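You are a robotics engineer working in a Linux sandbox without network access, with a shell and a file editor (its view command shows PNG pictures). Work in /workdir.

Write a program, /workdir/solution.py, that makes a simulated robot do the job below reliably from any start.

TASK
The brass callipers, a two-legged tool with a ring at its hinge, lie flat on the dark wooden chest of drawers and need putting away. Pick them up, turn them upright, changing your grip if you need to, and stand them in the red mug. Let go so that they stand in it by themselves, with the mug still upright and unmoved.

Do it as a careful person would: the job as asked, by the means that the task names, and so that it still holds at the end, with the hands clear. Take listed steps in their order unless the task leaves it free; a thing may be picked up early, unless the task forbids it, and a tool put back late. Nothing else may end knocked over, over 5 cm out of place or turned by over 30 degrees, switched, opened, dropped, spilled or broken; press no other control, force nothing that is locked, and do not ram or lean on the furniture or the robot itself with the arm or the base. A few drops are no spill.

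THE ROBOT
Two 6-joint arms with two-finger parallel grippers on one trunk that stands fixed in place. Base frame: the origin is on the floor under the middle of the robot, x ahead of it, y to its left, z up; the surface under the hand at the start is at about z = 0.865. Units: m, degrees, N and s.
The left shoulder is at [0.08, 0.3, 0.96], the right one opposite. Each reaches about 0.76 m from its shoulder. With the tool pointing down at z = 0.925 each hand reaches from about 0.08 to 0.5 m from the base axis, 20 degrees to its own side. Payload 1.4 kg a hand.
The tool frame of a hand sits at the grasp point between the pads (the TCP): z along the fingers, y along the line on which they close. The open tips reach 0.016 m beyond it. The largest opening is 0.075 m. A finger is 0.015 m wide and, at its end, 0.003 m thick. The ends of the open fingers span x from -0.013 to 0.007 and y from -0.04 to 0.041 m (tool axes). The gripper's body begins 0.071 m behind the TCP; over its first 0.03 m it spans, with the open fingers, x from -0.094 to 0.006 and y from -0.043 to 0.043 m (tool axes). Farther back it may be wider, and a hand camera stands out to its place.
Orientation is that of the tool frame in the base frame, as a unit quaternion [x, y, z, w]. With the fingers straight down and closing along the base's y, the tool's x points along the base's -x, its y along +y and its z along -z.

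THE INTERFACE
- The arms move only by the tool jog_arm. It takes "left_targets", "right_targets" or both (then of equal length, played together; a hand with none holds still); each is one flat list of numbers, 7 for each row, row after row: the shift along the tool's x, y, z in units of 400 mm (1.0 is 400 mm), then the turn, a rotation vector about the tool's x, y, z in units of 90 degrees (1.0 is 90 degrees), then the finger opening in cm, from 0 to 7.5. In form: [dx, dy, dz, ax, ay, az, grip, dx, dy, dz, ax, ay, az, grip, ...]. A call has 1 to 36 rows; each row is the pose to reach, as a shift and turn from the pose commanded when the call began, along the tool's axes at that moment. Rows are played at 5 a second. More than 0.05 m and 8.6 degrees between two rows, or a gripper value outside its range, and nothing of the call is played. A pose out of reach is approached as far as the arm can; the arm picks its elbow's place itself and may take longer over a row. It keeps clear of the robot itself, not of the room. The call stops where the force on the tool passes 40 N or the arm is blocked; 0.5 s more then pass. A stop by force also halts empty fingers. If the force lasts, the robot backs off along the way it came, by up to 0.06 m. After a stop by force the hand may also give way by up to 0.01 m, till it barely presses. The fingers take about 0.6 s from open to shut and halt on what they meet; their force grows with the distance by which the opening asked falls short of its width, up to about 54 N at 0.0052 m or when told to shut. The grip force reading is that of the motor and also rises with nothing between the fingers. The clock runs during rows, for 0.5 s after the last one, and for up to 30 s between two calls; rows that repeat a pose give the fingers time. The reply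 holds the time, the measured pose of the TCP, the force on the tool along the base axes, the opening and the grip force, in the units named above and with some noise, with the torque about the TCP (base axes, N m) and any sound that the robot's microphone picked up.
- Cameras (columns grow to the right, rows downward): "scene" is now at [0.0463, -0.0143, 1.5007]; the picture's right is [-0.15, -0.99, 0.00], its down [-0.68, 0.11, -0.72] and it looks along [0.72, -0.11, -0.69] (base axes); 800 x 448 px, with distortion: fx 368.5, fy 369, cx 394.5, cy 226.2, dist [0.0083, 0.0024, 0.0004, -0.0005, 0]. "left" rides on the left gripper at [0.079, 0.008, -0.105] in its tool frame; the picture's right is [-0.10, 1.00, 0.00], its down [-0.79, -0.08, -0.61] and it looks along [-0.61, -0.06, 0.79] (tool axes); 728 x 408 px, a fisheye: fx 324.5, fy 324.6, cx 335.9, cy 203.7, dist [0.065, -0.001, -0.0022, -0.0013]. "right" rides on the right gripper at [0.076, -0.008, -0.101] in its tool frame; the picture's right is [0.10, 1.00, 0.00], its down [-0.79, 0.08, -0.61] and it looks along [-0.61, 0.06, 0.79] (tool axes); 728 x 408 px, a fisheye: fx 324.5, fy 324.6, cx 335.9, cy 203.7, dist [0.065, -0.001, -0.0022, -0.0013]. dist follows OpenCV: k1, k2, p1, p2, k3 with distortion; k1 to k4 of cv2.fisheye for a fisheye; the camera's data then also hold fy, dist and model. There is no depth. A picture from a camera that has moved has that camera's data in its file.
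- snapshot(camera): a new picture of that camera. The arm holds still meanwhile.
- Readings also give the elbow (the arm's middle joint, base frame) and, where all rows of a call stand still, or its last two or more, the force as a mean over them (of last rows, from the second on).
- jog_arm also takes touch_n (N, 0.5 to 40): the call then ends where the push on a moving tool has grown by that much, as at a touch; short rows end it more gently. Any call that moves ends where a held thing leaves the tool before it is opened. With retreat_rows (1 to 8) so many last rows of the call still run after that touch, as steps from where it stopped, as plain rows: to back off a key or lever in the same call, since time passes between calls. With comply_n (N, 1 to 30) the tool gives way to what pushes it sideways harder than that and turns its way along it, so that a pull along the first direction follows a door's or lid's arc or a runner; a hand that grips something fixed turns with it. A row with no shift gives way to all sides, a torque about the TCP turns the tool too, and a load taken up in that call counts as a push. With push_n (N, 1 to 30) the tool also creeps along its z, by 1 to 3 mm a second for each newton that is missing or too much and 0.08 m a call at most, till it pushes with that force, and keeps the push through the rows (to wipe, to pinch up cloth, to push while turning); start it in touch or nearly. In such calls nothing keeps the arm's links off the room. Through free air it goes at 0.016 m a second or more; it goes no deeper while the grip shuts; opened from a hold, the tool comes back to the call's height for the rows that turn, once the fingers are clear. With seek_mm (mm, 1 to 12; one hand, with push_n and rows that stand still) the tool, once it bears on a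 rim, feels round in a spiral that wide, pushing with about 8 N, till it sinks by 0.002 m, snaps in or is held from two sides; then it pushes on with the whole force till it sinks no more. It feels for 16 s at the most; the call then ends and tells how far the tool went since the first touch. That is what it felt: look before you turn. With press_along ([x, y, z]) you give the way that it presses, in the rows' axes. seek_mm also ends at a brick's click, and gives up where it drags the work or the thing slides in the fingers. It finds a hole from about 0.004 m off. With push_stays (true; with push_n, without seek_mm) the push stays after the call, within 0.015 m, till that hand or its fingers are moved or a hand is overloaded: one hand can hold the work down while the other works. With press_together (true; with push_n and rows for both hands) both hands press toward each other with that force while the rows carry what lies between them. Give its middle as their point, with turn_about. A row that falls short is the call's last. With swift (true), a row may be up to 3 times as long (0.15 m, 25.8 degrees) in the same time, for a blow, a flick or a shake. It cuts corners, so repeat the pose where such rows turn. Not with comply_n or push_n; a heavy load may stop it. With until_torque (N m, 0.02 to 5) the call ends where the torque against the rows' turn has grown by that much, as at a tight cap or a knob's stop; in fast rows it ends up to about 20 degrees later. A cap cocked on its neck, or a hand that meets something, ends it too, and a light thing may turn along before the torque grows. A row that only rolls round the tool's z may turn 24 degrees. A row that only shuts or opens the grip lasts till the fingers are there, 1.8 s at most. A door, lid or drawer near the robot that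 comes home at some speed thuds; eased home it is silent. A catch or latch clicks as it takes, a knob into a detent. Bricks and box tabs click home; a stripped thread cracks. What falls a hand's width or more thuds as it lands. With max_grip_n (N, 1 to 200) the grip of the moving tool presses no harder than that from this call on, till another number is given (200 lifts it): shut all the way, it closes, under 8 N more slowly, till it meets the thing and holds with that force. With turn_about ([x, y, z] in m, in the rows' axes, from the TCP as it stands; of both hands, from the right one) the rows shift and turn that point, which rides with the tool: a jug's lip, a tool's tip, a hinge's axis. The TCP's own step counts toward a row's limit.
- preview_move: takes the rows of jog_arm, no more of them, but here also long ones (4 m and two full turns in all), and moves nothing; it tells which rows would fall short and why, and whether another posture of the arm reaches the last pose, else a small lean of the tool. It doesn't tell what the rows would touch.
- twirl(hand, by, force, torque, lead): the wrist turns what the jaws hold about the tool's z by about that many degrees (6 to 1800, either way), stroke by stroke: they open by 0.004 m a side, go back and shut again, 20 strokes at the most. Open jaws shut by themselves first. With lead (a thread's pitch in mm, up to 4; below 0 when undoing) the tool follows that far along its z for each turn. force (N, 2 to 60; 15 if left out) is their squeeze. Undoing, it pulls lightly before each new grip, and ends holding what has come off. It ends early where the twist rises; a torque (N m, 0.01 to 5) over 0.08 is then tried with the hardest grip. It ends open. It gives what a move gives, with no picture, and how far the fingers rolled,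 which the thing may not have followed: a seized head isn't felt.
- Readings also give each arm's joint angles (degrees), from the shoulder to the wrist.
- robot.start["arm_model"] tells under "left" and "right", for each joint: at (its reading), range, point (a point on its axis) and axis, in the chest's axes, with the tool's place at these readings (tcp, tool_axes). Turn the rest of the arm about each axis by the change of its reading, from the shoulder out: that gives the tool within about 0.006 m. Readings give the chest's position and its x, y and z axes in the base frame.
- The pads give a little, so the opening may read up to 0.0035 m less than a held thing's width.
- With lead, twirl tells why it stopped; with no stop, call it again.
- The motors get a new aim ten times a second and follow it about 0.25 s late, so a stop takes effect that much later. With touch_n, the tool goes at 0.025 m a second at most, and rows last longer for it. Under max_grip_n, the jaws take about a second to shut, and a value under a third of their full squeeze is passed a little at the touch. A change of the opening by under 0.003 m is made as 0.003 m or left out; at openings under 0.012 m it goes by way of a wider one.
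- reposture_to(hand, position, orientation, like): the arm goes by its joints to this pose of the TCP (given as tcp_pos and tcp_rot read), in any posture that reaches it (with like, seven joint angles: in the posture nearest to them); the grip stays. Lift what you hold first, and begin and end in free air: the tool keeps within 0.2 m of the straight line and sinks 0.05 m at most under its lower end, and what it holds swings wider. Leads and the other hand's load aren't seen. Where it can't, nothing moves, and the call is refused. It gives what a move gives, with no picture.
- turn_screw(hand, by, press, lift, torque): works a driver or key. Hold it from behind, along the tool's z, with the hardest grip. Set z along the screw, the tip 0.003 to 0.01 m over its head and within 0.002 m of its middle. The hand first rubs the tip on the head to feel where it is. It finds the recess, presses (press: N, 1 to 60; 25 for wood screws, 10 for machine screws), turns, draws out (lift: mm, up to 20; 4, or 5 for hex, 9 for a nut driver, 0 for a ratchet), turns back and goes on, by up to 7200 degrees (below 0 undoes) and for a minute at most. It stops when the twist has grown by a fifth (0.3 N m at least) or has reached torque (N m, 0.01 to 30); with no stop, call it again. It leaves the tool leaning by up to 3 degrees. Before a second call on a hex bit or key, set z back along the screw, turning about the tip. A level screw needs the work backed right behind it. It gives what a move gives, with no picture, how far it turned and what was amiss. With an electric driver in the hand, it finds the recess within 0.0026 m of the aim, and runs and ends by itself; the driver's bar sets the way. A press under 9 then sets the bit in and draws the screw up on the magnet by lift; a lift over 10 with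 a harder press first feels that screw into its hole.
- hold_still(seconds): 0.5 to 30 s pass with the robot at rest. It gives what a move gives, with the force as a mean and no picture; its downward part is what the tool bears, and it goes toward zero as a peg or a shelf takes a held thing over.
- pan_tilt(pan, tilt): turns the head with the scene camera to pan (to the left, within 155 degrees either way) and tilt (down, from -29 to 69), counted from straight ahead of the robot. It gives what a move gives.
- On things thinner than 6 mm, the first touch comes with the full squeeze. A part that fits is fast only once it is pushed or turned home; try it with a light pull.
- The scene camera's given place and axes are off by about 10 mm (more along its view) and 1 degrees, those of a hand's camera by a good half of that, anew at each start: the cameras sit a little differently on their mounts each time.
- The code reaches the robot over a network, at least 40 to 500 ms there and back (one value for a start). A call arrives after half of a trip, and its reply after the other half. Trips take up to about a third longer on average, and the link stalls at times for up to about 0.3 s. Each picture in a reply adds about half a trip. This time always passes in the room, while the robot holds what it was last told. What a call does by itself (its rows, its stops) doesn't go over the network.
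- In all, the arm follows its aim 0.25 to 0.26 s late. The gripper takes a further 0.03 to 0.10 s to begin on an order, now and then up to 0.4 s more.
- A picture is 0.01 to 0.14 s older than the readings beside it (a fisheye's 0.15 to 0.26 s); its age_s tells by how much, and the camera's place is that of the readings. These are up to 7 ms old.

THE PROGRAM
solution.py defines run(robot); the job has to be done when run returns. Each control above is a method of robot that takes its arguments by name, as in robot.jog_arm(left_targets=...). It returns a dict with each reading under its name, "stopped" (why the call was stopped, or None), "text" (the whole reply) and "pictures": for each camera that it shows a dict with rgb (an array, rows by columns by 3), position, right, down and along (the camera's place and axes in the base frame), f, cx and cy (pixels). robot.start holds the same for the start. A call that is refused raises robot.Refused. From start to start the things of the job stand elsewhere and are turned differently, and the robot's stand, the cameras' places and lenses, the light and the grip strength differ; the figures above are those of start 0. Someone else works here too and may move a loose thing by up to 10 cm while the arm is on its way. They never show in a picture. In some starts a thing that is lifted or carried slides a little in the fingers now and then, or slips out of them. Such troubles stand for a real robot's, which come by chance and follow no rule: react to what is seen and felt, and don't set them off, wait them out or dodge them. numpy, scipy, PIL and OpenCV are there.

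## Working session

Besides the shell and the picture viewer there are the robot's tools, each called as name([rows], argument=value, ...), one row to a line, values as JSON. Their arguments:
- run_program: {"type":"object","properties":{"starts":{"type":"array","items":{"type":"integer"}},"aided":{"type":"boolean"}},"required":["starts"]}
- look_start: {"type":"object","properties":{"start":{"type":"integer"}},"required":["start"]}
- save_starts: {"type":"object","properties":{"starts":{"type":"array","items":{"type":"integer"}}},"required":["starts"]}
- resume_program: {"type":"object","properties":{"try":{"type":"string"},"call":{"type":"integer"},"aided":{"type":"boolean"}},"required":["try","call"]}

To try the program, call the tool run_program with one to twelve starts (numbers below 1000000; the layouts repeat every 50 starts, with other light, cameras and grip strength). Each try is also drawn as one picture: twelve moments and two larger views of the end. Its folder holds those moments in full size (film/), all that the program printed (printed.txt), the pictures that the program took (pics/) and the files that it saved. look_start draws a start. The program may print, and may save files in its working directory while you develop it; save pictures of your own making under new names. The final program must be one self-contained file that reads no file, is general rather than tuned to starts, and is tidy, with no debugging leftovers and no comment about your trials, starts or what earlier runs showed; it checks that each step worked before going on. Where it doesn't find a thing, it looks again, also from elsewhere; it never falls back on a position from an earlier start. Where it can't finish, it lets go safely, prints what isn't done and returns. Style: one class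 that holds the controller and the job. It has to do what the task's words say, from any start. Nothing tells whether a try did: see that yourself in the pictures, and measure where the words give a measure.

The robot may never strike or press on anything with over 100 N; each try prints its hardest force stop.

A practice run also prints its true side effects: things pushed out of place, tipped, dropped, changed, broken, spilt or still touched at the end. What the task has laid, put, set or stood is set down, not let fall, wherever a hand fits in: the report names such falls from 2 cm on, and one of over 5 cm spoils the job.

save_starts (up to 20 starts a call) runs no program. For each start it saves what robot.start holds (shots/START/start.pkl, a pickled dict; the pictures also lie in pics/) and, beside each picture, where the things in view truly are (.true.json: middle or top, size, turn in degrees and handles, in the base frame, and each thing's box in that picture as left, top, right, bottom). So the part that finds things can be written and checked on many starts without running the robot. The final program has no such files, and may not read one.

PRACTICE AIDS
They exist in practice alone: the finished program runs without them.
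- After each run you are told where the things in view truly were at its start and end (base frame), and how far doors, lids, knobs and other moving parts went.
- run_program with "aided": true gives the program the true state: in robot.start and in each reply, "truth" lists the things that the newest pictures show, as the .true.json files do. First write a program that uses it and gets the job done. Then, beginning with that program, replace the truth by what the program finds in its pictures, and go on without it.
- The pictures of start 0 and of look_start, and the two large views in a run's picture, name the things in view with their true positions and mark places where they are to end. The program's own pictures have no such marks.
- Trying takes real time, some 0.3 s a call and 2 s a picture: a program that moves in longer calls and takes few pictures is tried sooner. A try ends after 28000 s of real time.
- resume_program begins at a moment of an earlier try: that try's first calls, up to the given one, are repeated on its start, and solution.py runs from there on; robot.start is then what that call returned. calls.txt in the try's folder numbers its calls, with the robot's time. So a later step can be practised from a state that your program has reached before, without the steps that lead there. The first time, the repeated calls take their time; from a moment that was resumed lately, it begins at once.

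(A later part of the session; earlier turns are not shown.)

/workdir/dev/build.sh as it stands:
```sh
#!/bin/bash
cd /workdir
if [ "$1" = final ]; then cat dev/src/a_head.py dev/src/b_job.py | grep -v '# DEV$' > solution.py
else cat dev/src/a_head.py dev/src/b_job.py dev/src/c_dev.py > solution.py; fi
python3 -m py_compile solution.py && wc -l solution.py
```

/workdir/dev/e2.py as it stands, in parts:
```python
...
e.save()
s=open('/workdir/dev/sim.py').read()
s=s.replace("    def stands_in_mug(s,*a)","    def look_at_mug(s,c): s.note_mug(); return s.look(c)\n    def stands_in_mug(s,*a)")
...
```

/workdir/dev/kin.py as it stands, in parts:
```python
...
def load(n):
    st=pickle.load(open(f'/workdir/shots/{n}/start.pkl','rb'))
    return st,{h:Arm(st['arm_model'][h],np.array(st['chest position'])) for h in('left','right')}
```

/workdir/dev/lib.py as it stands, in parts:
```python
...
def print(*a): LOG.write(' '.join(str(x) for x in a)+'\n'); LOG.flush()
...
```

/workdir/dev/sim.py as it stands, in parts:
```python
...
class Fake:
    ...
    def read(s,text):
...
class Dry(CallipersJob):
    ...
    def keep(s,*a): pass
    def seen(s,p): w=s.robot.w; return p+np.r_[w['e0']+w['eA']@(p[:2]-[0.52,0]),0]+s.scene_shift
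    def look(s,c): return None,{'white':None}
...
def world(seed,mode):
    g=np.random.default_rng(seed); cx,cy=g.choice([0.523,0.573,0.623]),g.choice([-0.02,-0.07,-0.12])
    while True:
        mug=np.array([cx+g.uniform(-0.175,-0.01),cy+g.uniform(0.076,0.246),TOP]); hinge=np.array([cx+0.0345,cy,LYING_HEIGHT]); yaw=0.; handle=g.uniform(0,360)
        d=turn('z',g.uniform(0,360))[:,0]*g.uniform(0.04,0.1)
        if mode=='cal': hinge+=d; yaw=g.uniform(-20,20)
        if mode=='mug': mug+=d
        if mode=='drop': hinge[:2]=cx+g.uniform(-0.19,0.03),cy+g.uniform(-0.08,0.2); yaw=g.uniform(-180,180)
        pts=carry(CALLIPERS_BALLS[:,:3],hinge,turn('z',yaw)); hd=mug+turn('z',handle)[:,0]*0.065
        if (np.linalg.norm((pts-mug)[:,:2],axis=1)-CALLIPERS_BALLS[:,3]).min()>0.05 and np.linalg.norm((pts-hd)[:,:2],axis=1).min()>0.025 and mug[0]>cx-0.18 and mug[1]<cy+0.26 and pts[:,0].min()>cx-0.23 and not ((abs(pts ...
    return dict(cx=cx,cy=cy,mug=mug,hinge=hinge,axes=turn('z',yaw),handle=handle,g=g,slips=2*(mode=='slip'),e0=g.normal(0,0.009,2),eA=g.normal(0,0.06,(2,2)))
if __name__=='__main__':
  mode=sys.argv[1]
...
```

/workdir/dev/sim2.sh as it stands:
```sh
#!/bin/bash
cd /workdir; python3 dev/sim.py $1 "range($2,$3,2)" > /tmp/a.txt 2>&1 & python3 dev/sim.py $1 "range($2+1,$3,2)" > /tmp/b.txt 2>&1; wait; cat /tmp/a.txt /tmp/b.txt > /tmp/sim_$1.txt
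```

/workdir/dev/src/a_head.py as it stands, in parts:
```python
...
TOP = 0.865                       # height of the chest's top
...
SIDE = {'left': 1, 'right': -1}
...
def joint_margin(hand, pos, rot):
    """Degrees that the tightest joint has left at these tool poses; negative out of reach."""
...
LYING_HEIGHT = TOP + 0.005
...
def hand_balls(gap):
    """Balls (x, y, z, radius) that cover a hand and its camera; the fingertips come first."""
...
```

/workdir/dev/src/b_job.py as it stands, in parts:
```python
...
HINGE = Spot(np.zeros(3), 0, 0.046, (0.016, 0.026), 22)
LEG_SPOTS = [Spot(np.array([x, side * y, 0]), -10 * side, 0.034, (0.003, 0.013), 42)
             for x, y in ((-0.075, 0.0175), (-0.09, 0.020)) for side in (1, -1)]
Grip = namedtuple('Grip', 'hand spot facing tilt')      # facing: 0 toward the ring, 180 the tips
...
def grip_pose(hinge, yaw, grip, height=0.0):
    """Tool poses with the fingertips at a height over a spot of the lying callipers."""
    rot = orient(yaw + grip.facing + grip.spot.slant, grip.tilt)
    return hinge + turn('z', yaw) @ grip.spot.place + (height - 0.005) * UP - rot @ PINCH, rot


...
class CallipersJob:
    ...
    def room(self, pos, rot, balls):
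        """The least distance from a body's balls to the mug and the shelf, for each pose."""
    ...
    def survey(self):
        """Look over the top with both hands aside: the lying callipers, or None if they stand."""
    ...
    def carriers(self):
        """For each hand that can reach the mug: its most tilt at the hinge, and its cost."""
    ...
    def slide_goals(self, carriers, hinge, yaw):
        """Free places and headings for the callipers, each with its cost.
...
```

```bash
cd /workdir; cat > /tmp/d.py <<'EOF'
import sys; sys.argv=['x']
src=open('/workdir/dev/sim.py').read().replace("if __name__=='__main__':","if False:")
exec(src)
w=world(54,'base')
stands_in_mug=lambda *a: w['axes'][2,0]>0.8; legs_in_mouth=lambda *a: True
front_edge=lambda v:j.seen(np.array([w['cx']-0.22,0,0]))[0]; shelf_corner=lambda *a:j.seen(np.array([w['cx']-0.09,w['cy']+0.305,0]))[:2]
j=Dry(Fake(w)); j.notes=['']
hinge,yaw=j.survey(); print(hinge,yaw,j.mug,w['mug'],w['hinge'],j.carriers())
for hand,facing,spot in product(SIDE,(0,180),(*LEG_SPOTS,HINGE)):
    out=[]
    for tilt in range(6,spot.steepest+1,4):
        g=Grip(hand,spot,facing,tilt); pos,rot=grip_pose(hinge,yaw,g)
        m=joint_margin(hand,pos,rot)
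        if m>2: out.append('%d:m%.0f r%.0f'%(tilt,m,1000*j.room(pos,rot,hand_balls(spot.opening))))
    if out: print(hand,facing,spot.place,out)
for goals,yaws,costs in j.slide_goals(j.carriers(),hinge,yaw): print(len(goals), costs.min())
EOF
python3 /tmp/d.py
```

```text
[ 0.55520732 -0.01113488  0.87      ] 0.0 [0.42152932 0.04714575 0.865     ] [0.4335657  0.06954118 0.865     ] [ 0.5575 -0.02    0.87  ] {'left': (16, 0), 'right': (16, 0)}
left 0 [-0.075   0.0175  0.    ] ['14:m16 r-5', '18:m28 r-13', '22:m37 r-22', '26:m44 r-22', '30:m51 r-24', '34:m59 r-26', '38:m63 r-26', '42:m60 r-26']
left 0 [-0.075  -0.0175  0.    ] ['22:m15 r-4', '26:m25 r-7', '30:m33 r-9', '34:m39 r-10', '38:m45 r-10', '42:m46 r-10']
left 0 [-0.09  0.02  0.  ] ['10:m13 r-11', '14:m24 r-16', '18:m32 r-19', '22:m39 r-22', '26:m46 r-24', '30:m53 r-24', '34:m60 r-26', '38:m62 r-26', '42:m60 r-26']
left 0 [-0.09 -0.02  0.  ] ['18:m12 r-6', '22:m23 r-8', '26:m30 r-10', '30:m36 r-10', '34:m41 r-9', '38:m47 r-8', '42:m46 r-6']
right 0 [-0.075   0.0175  0.    ] ['18:m17 r-13', '22:m26 r-22', '26:m33 r-22', '30:m39 r-24', '34:m44 r-26', '38:m50 r-26', '42:m47 r-26']
right 0 [-0.075  -0.0175  0.    ] ['10:m12 r8', '14:m24 r4', '18:m32 r-0', '22:m40 r-4', '26:m47 r-7', '30:m54 r-9', '34:m61 r-10', '38:m64 r-10', '42:m62 r-10']
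right 0 [-0.09  0.02  0.  ] ['14:m15 r-16', '18:m22 r-19', '22:m29 r-22', '26:m34 r-24', '30:m40 r-24', '34:m45 r-26', '38:m50 r-26', '42:m46 r-26']
right 0 [-0.09 -0.02  0.  ] ['6:m8 r3', '10:m19 r-1', '14:m27 r-4', '18:m35 r-6', '22:m42 r-8', '26:m49 r-10', '30:m56 r-10', '34:m62 r-9', '38:m63 r-8', '42:m61 r-6']
530 0.6468713087768854
799 1.0202196160904202
```

```bash
cd /workdir; python3 - <<'EOF'
s=open('dev/sim.py').read()
s=s.replace("w['e0']+w['eA']@(p[:2]-[0.52,0]),0]","w['e0']+w['eA']@(0.3*p[:2]+0.7*w['hinge'][:2]-[0.52,0]),0]")
s=s.replace("    return dict(cx=cx","""    if mode=='real':
        import json,glob
        t={x['name']:x for x in json.load(open(sorted(glob.glob('/workdir/shots/%d/pics/*scene*.true.json'%(seed%50)))[0]))}
        c,m=t['brass map callipers'],t['red mug']; cx,cy=c['centre'][:2]; hinge=np.array([cx+0.0345,cy,LYING_HEIGHT]); yaw=0.; mug=np.r_[m['top'][:2],TOP]; handle=m['yaw']
    return dict(cx=cx""")
open('dev/sim.py','w').write(s)
EOF
ls shots | tr '\n' ' '; ls shots/3 shots/3/pics; cat shots/3/pics/*scene*.true.json | head -c 1500
```

```text
0 1 10 11 12 13 14 15 16 17 18 19 2 20 21 22 23 24 25 26 27 28 29 3 4 5 6 7 8 9 shots/3:
pics
start.pkl

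shots/3/pics:
000_left.json
000_left.png
000_left.true.json
000_right.json
000_right.png
000_right.true.json
000_scene.json
000_scene.png
000_scene.true.json
{"time_s": 0.0, "things": [{"name": "brass map callipers", "centre": [0.623, -0.12, 0.872], "size": [0.058, 0.01, 0.19], "yaw": -90.0, "tilt": 88, "foot_top_z": [0.863, 0.88], "box": [376, 218, 403, 273]}, {"name": "red mug", "top": [0.564, 0.09, 0.872], "size": [0.051, 0.051], "yaw": -103.0}, {"name": "magnifying glass", "centre": [0.54, -0.32, 0.874], "size": [0.19, 0.083, 0.018], "yaw": -90.0, "tilt": 0, "foot_top_z": [0.865, 0.883], "handles": [[0.54, -0.272, 0.874]], "box": [433, 255, 506, 266]}, {"name": "plan chest paper drawer", "centre": [0.578, -0.29, 0.754], "handles": [[0.379, -0.29, 0.754]], "moves": "slides", "axis": [-1.0, 0.0, 0.0], "now": 0.0, "shut_open": [0.0, 0.344], "box": [269, 300, 563, 367]}, {"name": "book", "centre": [0.652, 0.303, 0.9], "size": [0.024, 0.136, 0.199], "yaw": -90.0, "tilt": 0, "foot_top_z": [0.8, 0.999], "box": [182, 196, 234, 294]}, {"name": "wax tin", "centre": [0.53, -0.52, 0.876], "size": [0.09, 0.09, 0.022], "yaw": -90.0, "tilt": 0, "foot_top_z": [0.865, 0.887], "box": [527, 241, 557, 268]}, {"name": "book", "centre": [0.656, 0.332, 0.901], "size": [0.031, 0.142, 0.202], "yaw": -90.0, "tilt": 0, "foot_top_z": [0.8, 1.002], "box": [170, 195, 207, 282]}, {"name": "mug", "centre": [0.56, 0.073, 0.912], "size": [0.116, 0.078, 0.095], "yaw": -103.0, "tilt": 0, "foot_top_z": [0.865, 0.96], "handles": [[0.548, 0.02, 0.92]], "box": [277, 233, 332, 285]}, {"name": "book", "centre": [0.662, 0.393, 0.911], "size": [0.028, 0.148, 0.222], "ya
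```

```bash
cd /workdir; timeout 570 dev/sim2.sh real 0 30; cut -c1-250 /tmp/sim_real.txt | sort -k2 -n
```

```text
       ~^^^^^^^^
       ~^^^^^^^^
    t={x['name']:x for x in json.load(open(sorted(glob.glob('/workdir/shots/%d/pics/*scene*.true.json'%(seed%50)))[0]))}
    t={x['name']:x for x in json.load(open(sorted(glob.glob('/workdir/shots/%d/pics/*scene*.true.json'%(seed%50)))[0]))}
    w=world(seed,mode); d='%d c(%.2f,%.2f) mug(%.2f,%.2f,%.0f) cal(%.2f,%.2f,%.0f)'%(seed,w['cx'],w['cy'],*w['mug'][:2],w['handle'],*w['hinge'][:2],heading(w['axes'][:,0]))
    w=world(seed,mode); d='%d c(%.2f,%.2f) mug(%.2f,%.2f,%.0f) cal(%.2f,%.2f,%.0f)'%(seed,w['cx'],w['cy'],*w['mug'][:2],w['handle'],*w['hinge'][:2],heading(w['axes'][:,0]))
  File "/workdir/dev/sim.py", line 88, in world
  File "/workdir/dev/sim.py", line 88, in world
  File "/workdir/dev/sim.py", line 94, in <module>
  File "/workdir/dev/sim.py", line 94, in <module>
Traceback (most recent call last):
Traceback (most recent call last):
TypeError: string indices must be integers, not 'str'
TypeError: string indices must be integers, not 'str'
```

```bash
cd /workdir; sed -i "s|%(seed%50)))\[0\]))}|%(seed%50)))[0]))['things']}|" dev/sim.py; timeout 570 dev/sim2.sh real 0 30; cut -c1-250 /tmp/sim_real.txt | sort -k2 -n
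```

```text
                                 ~^^^^^^^^^^^
    c,m=t['brass map callipers'],t['red mug']; cx,cy=c['centre'][:2]; hinge=np.array([cx+0.0345,cy,LYING_HEIGHT]); yaw=0.; mug=np.r_[m['top'][:2],TOP]; handle=m['yaw']
    w=world(seed,mode); d='%d c(%.2f,%.2f) mug(%.2f,%.2f,%.0f) cal(%.2f,%.2f,%.0f)'%(seed,w['cx'],w['cy'],*w['mug'][:2],w['handle'],*w['hinge'][:2],heading(w['axes'][:,0]))
  File "/workdir/dev/sim.py", line 89, in world
  File "/workdir/dev/sim.py", line 94, in <module>
KeyError: 'red mug'
Traceback (most recent call last):
ok   0 c(0.52,-0.02) mug(0.49,0.10,-166) cal(0.56,-0.02,0)  | r [-90, -20] f0 t10 ->[0.48, -0.07] yaw 10 (1.1) | r [-75, -18] f0 t10 ->[0.47, -0.05] yaw 0 (1.7) | right lean 11 grip 10 posts (55, 42)/(100, 33)  50s
OK*  1 c(0.57,-0.12) mug(0.44,0.12,-179) cal(0.61,-0.12,0)  | r [-90, -20] f0 t6 ->[0.51, -0.15] yaw 0 (0.7) | r [-75, -18] f0 t10 ->[0.52, -0.16] yaw 0 (1.6) | right lean 11 grip 10 posts (50, 42)/(95, 33) ['the right arm fell short'] 29s
ok   2 c(0.57,-0.12) mug(0.50,-0.02,-7) cal(0.61,-0.12,0)  | r [-90, -20] f0 t10 ->[0.52, -0.17] yaw 0 (1.2) | r [-75, -18] f0 t10 ->[0.52, -0.16] yaw 0 (1.8) | right lean 11 grip 10 posts (40, 42)/(85, 33)  13s
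ok   3 c(0.62,-0.12) mug(0.56,0.09,-103) cal(0.66,-0.12,0)  | r [-90, -20] f0 t10 ->[0.52, -0.16] yaw 0 (0.9) | r [-75, -18] f0 t22 ->[0.52, -0.18] yaw 0 (3.3) | right lean 11 grip 10 posts (40, 42)/(85, 42)  21s
ok   4 c(0.62,-0.02) mug(0.49,0.20,-129) cal(0.66,-0.02,0)  | r [-75, -18] f0 t26 ->[0.47, -0.08] yaw 70 (3.3) | r [-90, -20] f0 t26 ->[0.48, -0.08] yaw 80 (4.3) | right lean 8 grip 8 posts (55, 42)/(100, 33)  11s
ok   5 c(0.57,-0.07) mug(0.52,0.14,-156) cal(0.61,-0.07,0)  | r [-90, -20] f0 t10 ->[0.49, -0.1] yaw 0 (1.0) | r [-75, -18] f0 t18 ->[0.5, -0.11] yaw 0 (2.0) | right lean 11 grip 10 posts (65, 42)/(110, 33)  33s
ok   6 c(0.57,-0.07) mug(0.44,0.08,-71) cal(0.61,-0.07,0)  | r [-90, -20] f0 t14 ->[0.49, -0.1] yaw 0 (1.4) | r [-75, -18] f0 t18 ->[0.5, -0.11] yaw 0 (2.0) | right lean 11 grip 10 posts (45, 42)/(90, 33)  18s
ok   7 c(0.57,-0.02) mug(0.53,0.10,-7) cal(0.61,-0.02,0)  | r [-90, -20] f0 t18 ->[0.49, -0.07] yaw 0 (2.3) | r [-75, -18] f0 t22 ->[0.49, -0.06] yaw 0 (2.9) | right lean 11 grip 10 posts (40, 42)/(85, 33)  42s
ok   8 c(0.57,-0.02) mug(0.54,0.14,102) cal(0.61,-0.02,0)  | r [-90, -20] f0 t18 ->[0.47, -0.05] yaw 0 (2.1) | r [-75, -18] f0 t22 ->[0.49, -0.06] yaw 0 (2.7) | right lean 11 grip 10 posts (40, 42)/(85, 42)  50s
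ok   9 c(0.62,-0.07) mug(0.49,0.18,36) cal(0.66,-0.07,0)  | r [-90, 20] f0 t26 ->[0.51, -0.15] yaw 50 (2.9) | r [-90, -20] f0 t22 ->[0.51, -0.13] yaw 30 (3.6) | right lean 11 grip 10 posts (40, 42)/(85, 42)  19s
ok   10 c(0.57,-0.02) mug(0.49,0.16,-4) cal(0.61,-0.02,0)  | r [-75, -18] f0 t22 ->[0.48, -0.08] yaw 0 (2.4) | r [-90, -20] f0 t18 ->[0.49, -0.06] yaw 0 (2.6) | right lean 11 grip 10 posts (45, 42)/(90, 33)  37s
ok   11 c(0.62,-0.07) mug(0.54,0.14,46) cal(0.66,-0.07,0)  | r [-90, -20] f0 t26 ->[0.5, -0.1] yaw 70 (3.5) | r [-75, -18] f0 t26 ->[0.51, -0.13] yaw 0 (3.4) | right lean 11 grip 10 posts (40, 42)/(85, 33)  17s
ok   12 c(0.62,-0.07) mug(0.46,0.03,-99) cal(0.66,-0.07,0)  | r [-90, -20] f0 t18 ->[0.51, -0.14] yaw 30 (2.3) | r [-75, -18] f0 t26 ->[0.51, -0.13] yaw 30 (3.8) | right lean 11 grip 10 posts (40, 42)/(85, 33)  6s
ok   13 c(0.57,-0.12) mug(0.48,0.12,-143) cal(0.61,-0.12,0)  | r [-90, -20] f0 t10 ->[0.51, -0.14] yaw 0 (1.0) | r [-75, -18] f0 t10 ->[0.52, -0.16] yaw 0 (1.6) | right lean 11 grip 10 posts (65, 42)/(110, 33)  20s
ok   14 c(0.57,-0.02) mug(0.51,0.10,-26) cal(0.61,-0.02,0)  | r [-90, -20] f0 t22 ->[0.49, -0.06] yaw 0 (2.6) | r [-75, -18] f0 t22 ->[0.49, -0.06] yaw 0 (2.7) | right lean 11 grip 10 posts (40, 42)/(85, 33)  21s
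ok   15 c(0.62,-0.02) mug(0.46,0.17,-79) cal(0.66,-0.02,0)  | r [-90, -20] f0 t26 ->[0.48, -0.08] yaw 70 (3.3) | r [-75, -18] f0 t30 ->[0.49, -0.09] yaw 70 (4.2) | right lean 11 grip 10 posts (45, 42)/(90, 42)  10s
ok   16 c(0.57,-0.07) mug(0.46,0.03,108) cal(0.61,-0.07,0)  | r [-90, -20] f0 t14 ->[0.5, -0.13] yaw 0 (1.4) | right lean 11 grip 10 posts (45, 42)/(90, 33)  6s
ok   17 c(0.52,-0.07) mug(0.37,0.17,-126) cal(0.56,-0.07,0)  | r [-75, -18] f0 t6 ->[0.49, -0.1] yaw 0 (0.7) | right lean 11 grip 10 posts (100, 42)/(120, 33)  38s
ok   18 c(0.57,-0.12) mug(0.50,0.02,-90) cal(0.61,-0.12,0)  | r [-90, -20] f0 t6 ->[0.52, -0.16] yaw 0 (0.7) | r [-75, -18] f0 t10 ->[0.52, -0.16] yaw 0 (1.6) | right lean 11 grip 10 posts (40, 42)/(85, 33)  12s
ok   19 c(0.57,-0.12) mug(0.49,0.08,58) cal(0.61,-0.12,0)  | r [-90, 20] f0 t10 ->[0.52, -0.18] yaw 0 (0.9) | r [-75, -18] f0 t10 ->[0.52, -0.16] yaw 0 (1.6) | right lean 11 grip 10 posts (45, 42)/(90, 33)  23s
ok   20 c(0.57,-0.07) mug(0.48,0.15,82) cal(0.61,-0.07,0)  | r [-75, -18] f0 t10 ->[0.5, -0.11] yaw 0 (0.9) | r [-90, -20] f0 t14 ->[0.5, -0.11] yaw 0 (1.8) | right lean 11 grip 10 posts (45, 42)/(90, 33)  32s
ok   21 c(0.57,-0.02) mug(0.40,0.06,97) cal(0.61,-0.02,0)  | r [-90, -20] f0 t14 ->[0.48, -0.07] yaw 0 (1.5) | r [-75, -18] f0 t22 ->[0.49, -0.06] yaw 0 (2.9) | right lean 11 grip 10 posts (50, 42)/(95, 33)  20s
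ok   23 c(0.57,-0.07) mug(0.56,0.17,-119) cal(0.61,-0.07,0)  | r [-75, -18] f0 t18 ->[0.48, 0.06] yaw -30 (3.1) | r [-90, -20] f0 t14 ->[0.46, 0.04] yaw -40 (3.7) | left lean 11 grip 10 posts (40, 42)/(60, 42)  41s
ok   25 c(0.62,-0.07) mug(0.48,0.17,4) cal(0.66,-0.07,0)  | r [-75, 18] f0 t34 ->[0.51, -0.15] yaw 60 (3.2) | r [-90, -20] f0 t22 ->[0.51, -0.13] yaw 0 (3.2) | right lean 11 grip 10 posts (45, 42)/(90, 42)  19s
ok   27 c(0.57,-0.07) mug(0.56,0.05,97) cal(0.61,-0.07,0)  | r [-90, -20] f0 t14 ->[0.5, -0.12] yaw 0 (1.4) | r [-75, -18] f0 t18 ->[0.5, -0.11] yaw 0 (2.0) | right lean 11 grip 10 posts (40, 42)/(80, 42)  36s
ok   29 c(0.62,-0.07) mug(0.54,0.15,-37) cal(0.66,-0.07,0)  | r [-75, -18] f0 t26 ->[0.52, -0.13] yaw 0 (3.2) | r [-90, -20] f0 t22 ->[0.51, -0.13] yaw 30 (3.5) | right lean 11 grip 10 posts (40, 42)/(85, 33)  21s
```

```bash
cd /workdir; dev/build.sh; (nice -n 15 bash -c 'dev/sim2.sh cal 0 40; dev/sim2.sh mug 0 40; dev/sim2.sh slip 0 30' > /dev/null 2>&1 &)
```

```text
1435 solution.py
```

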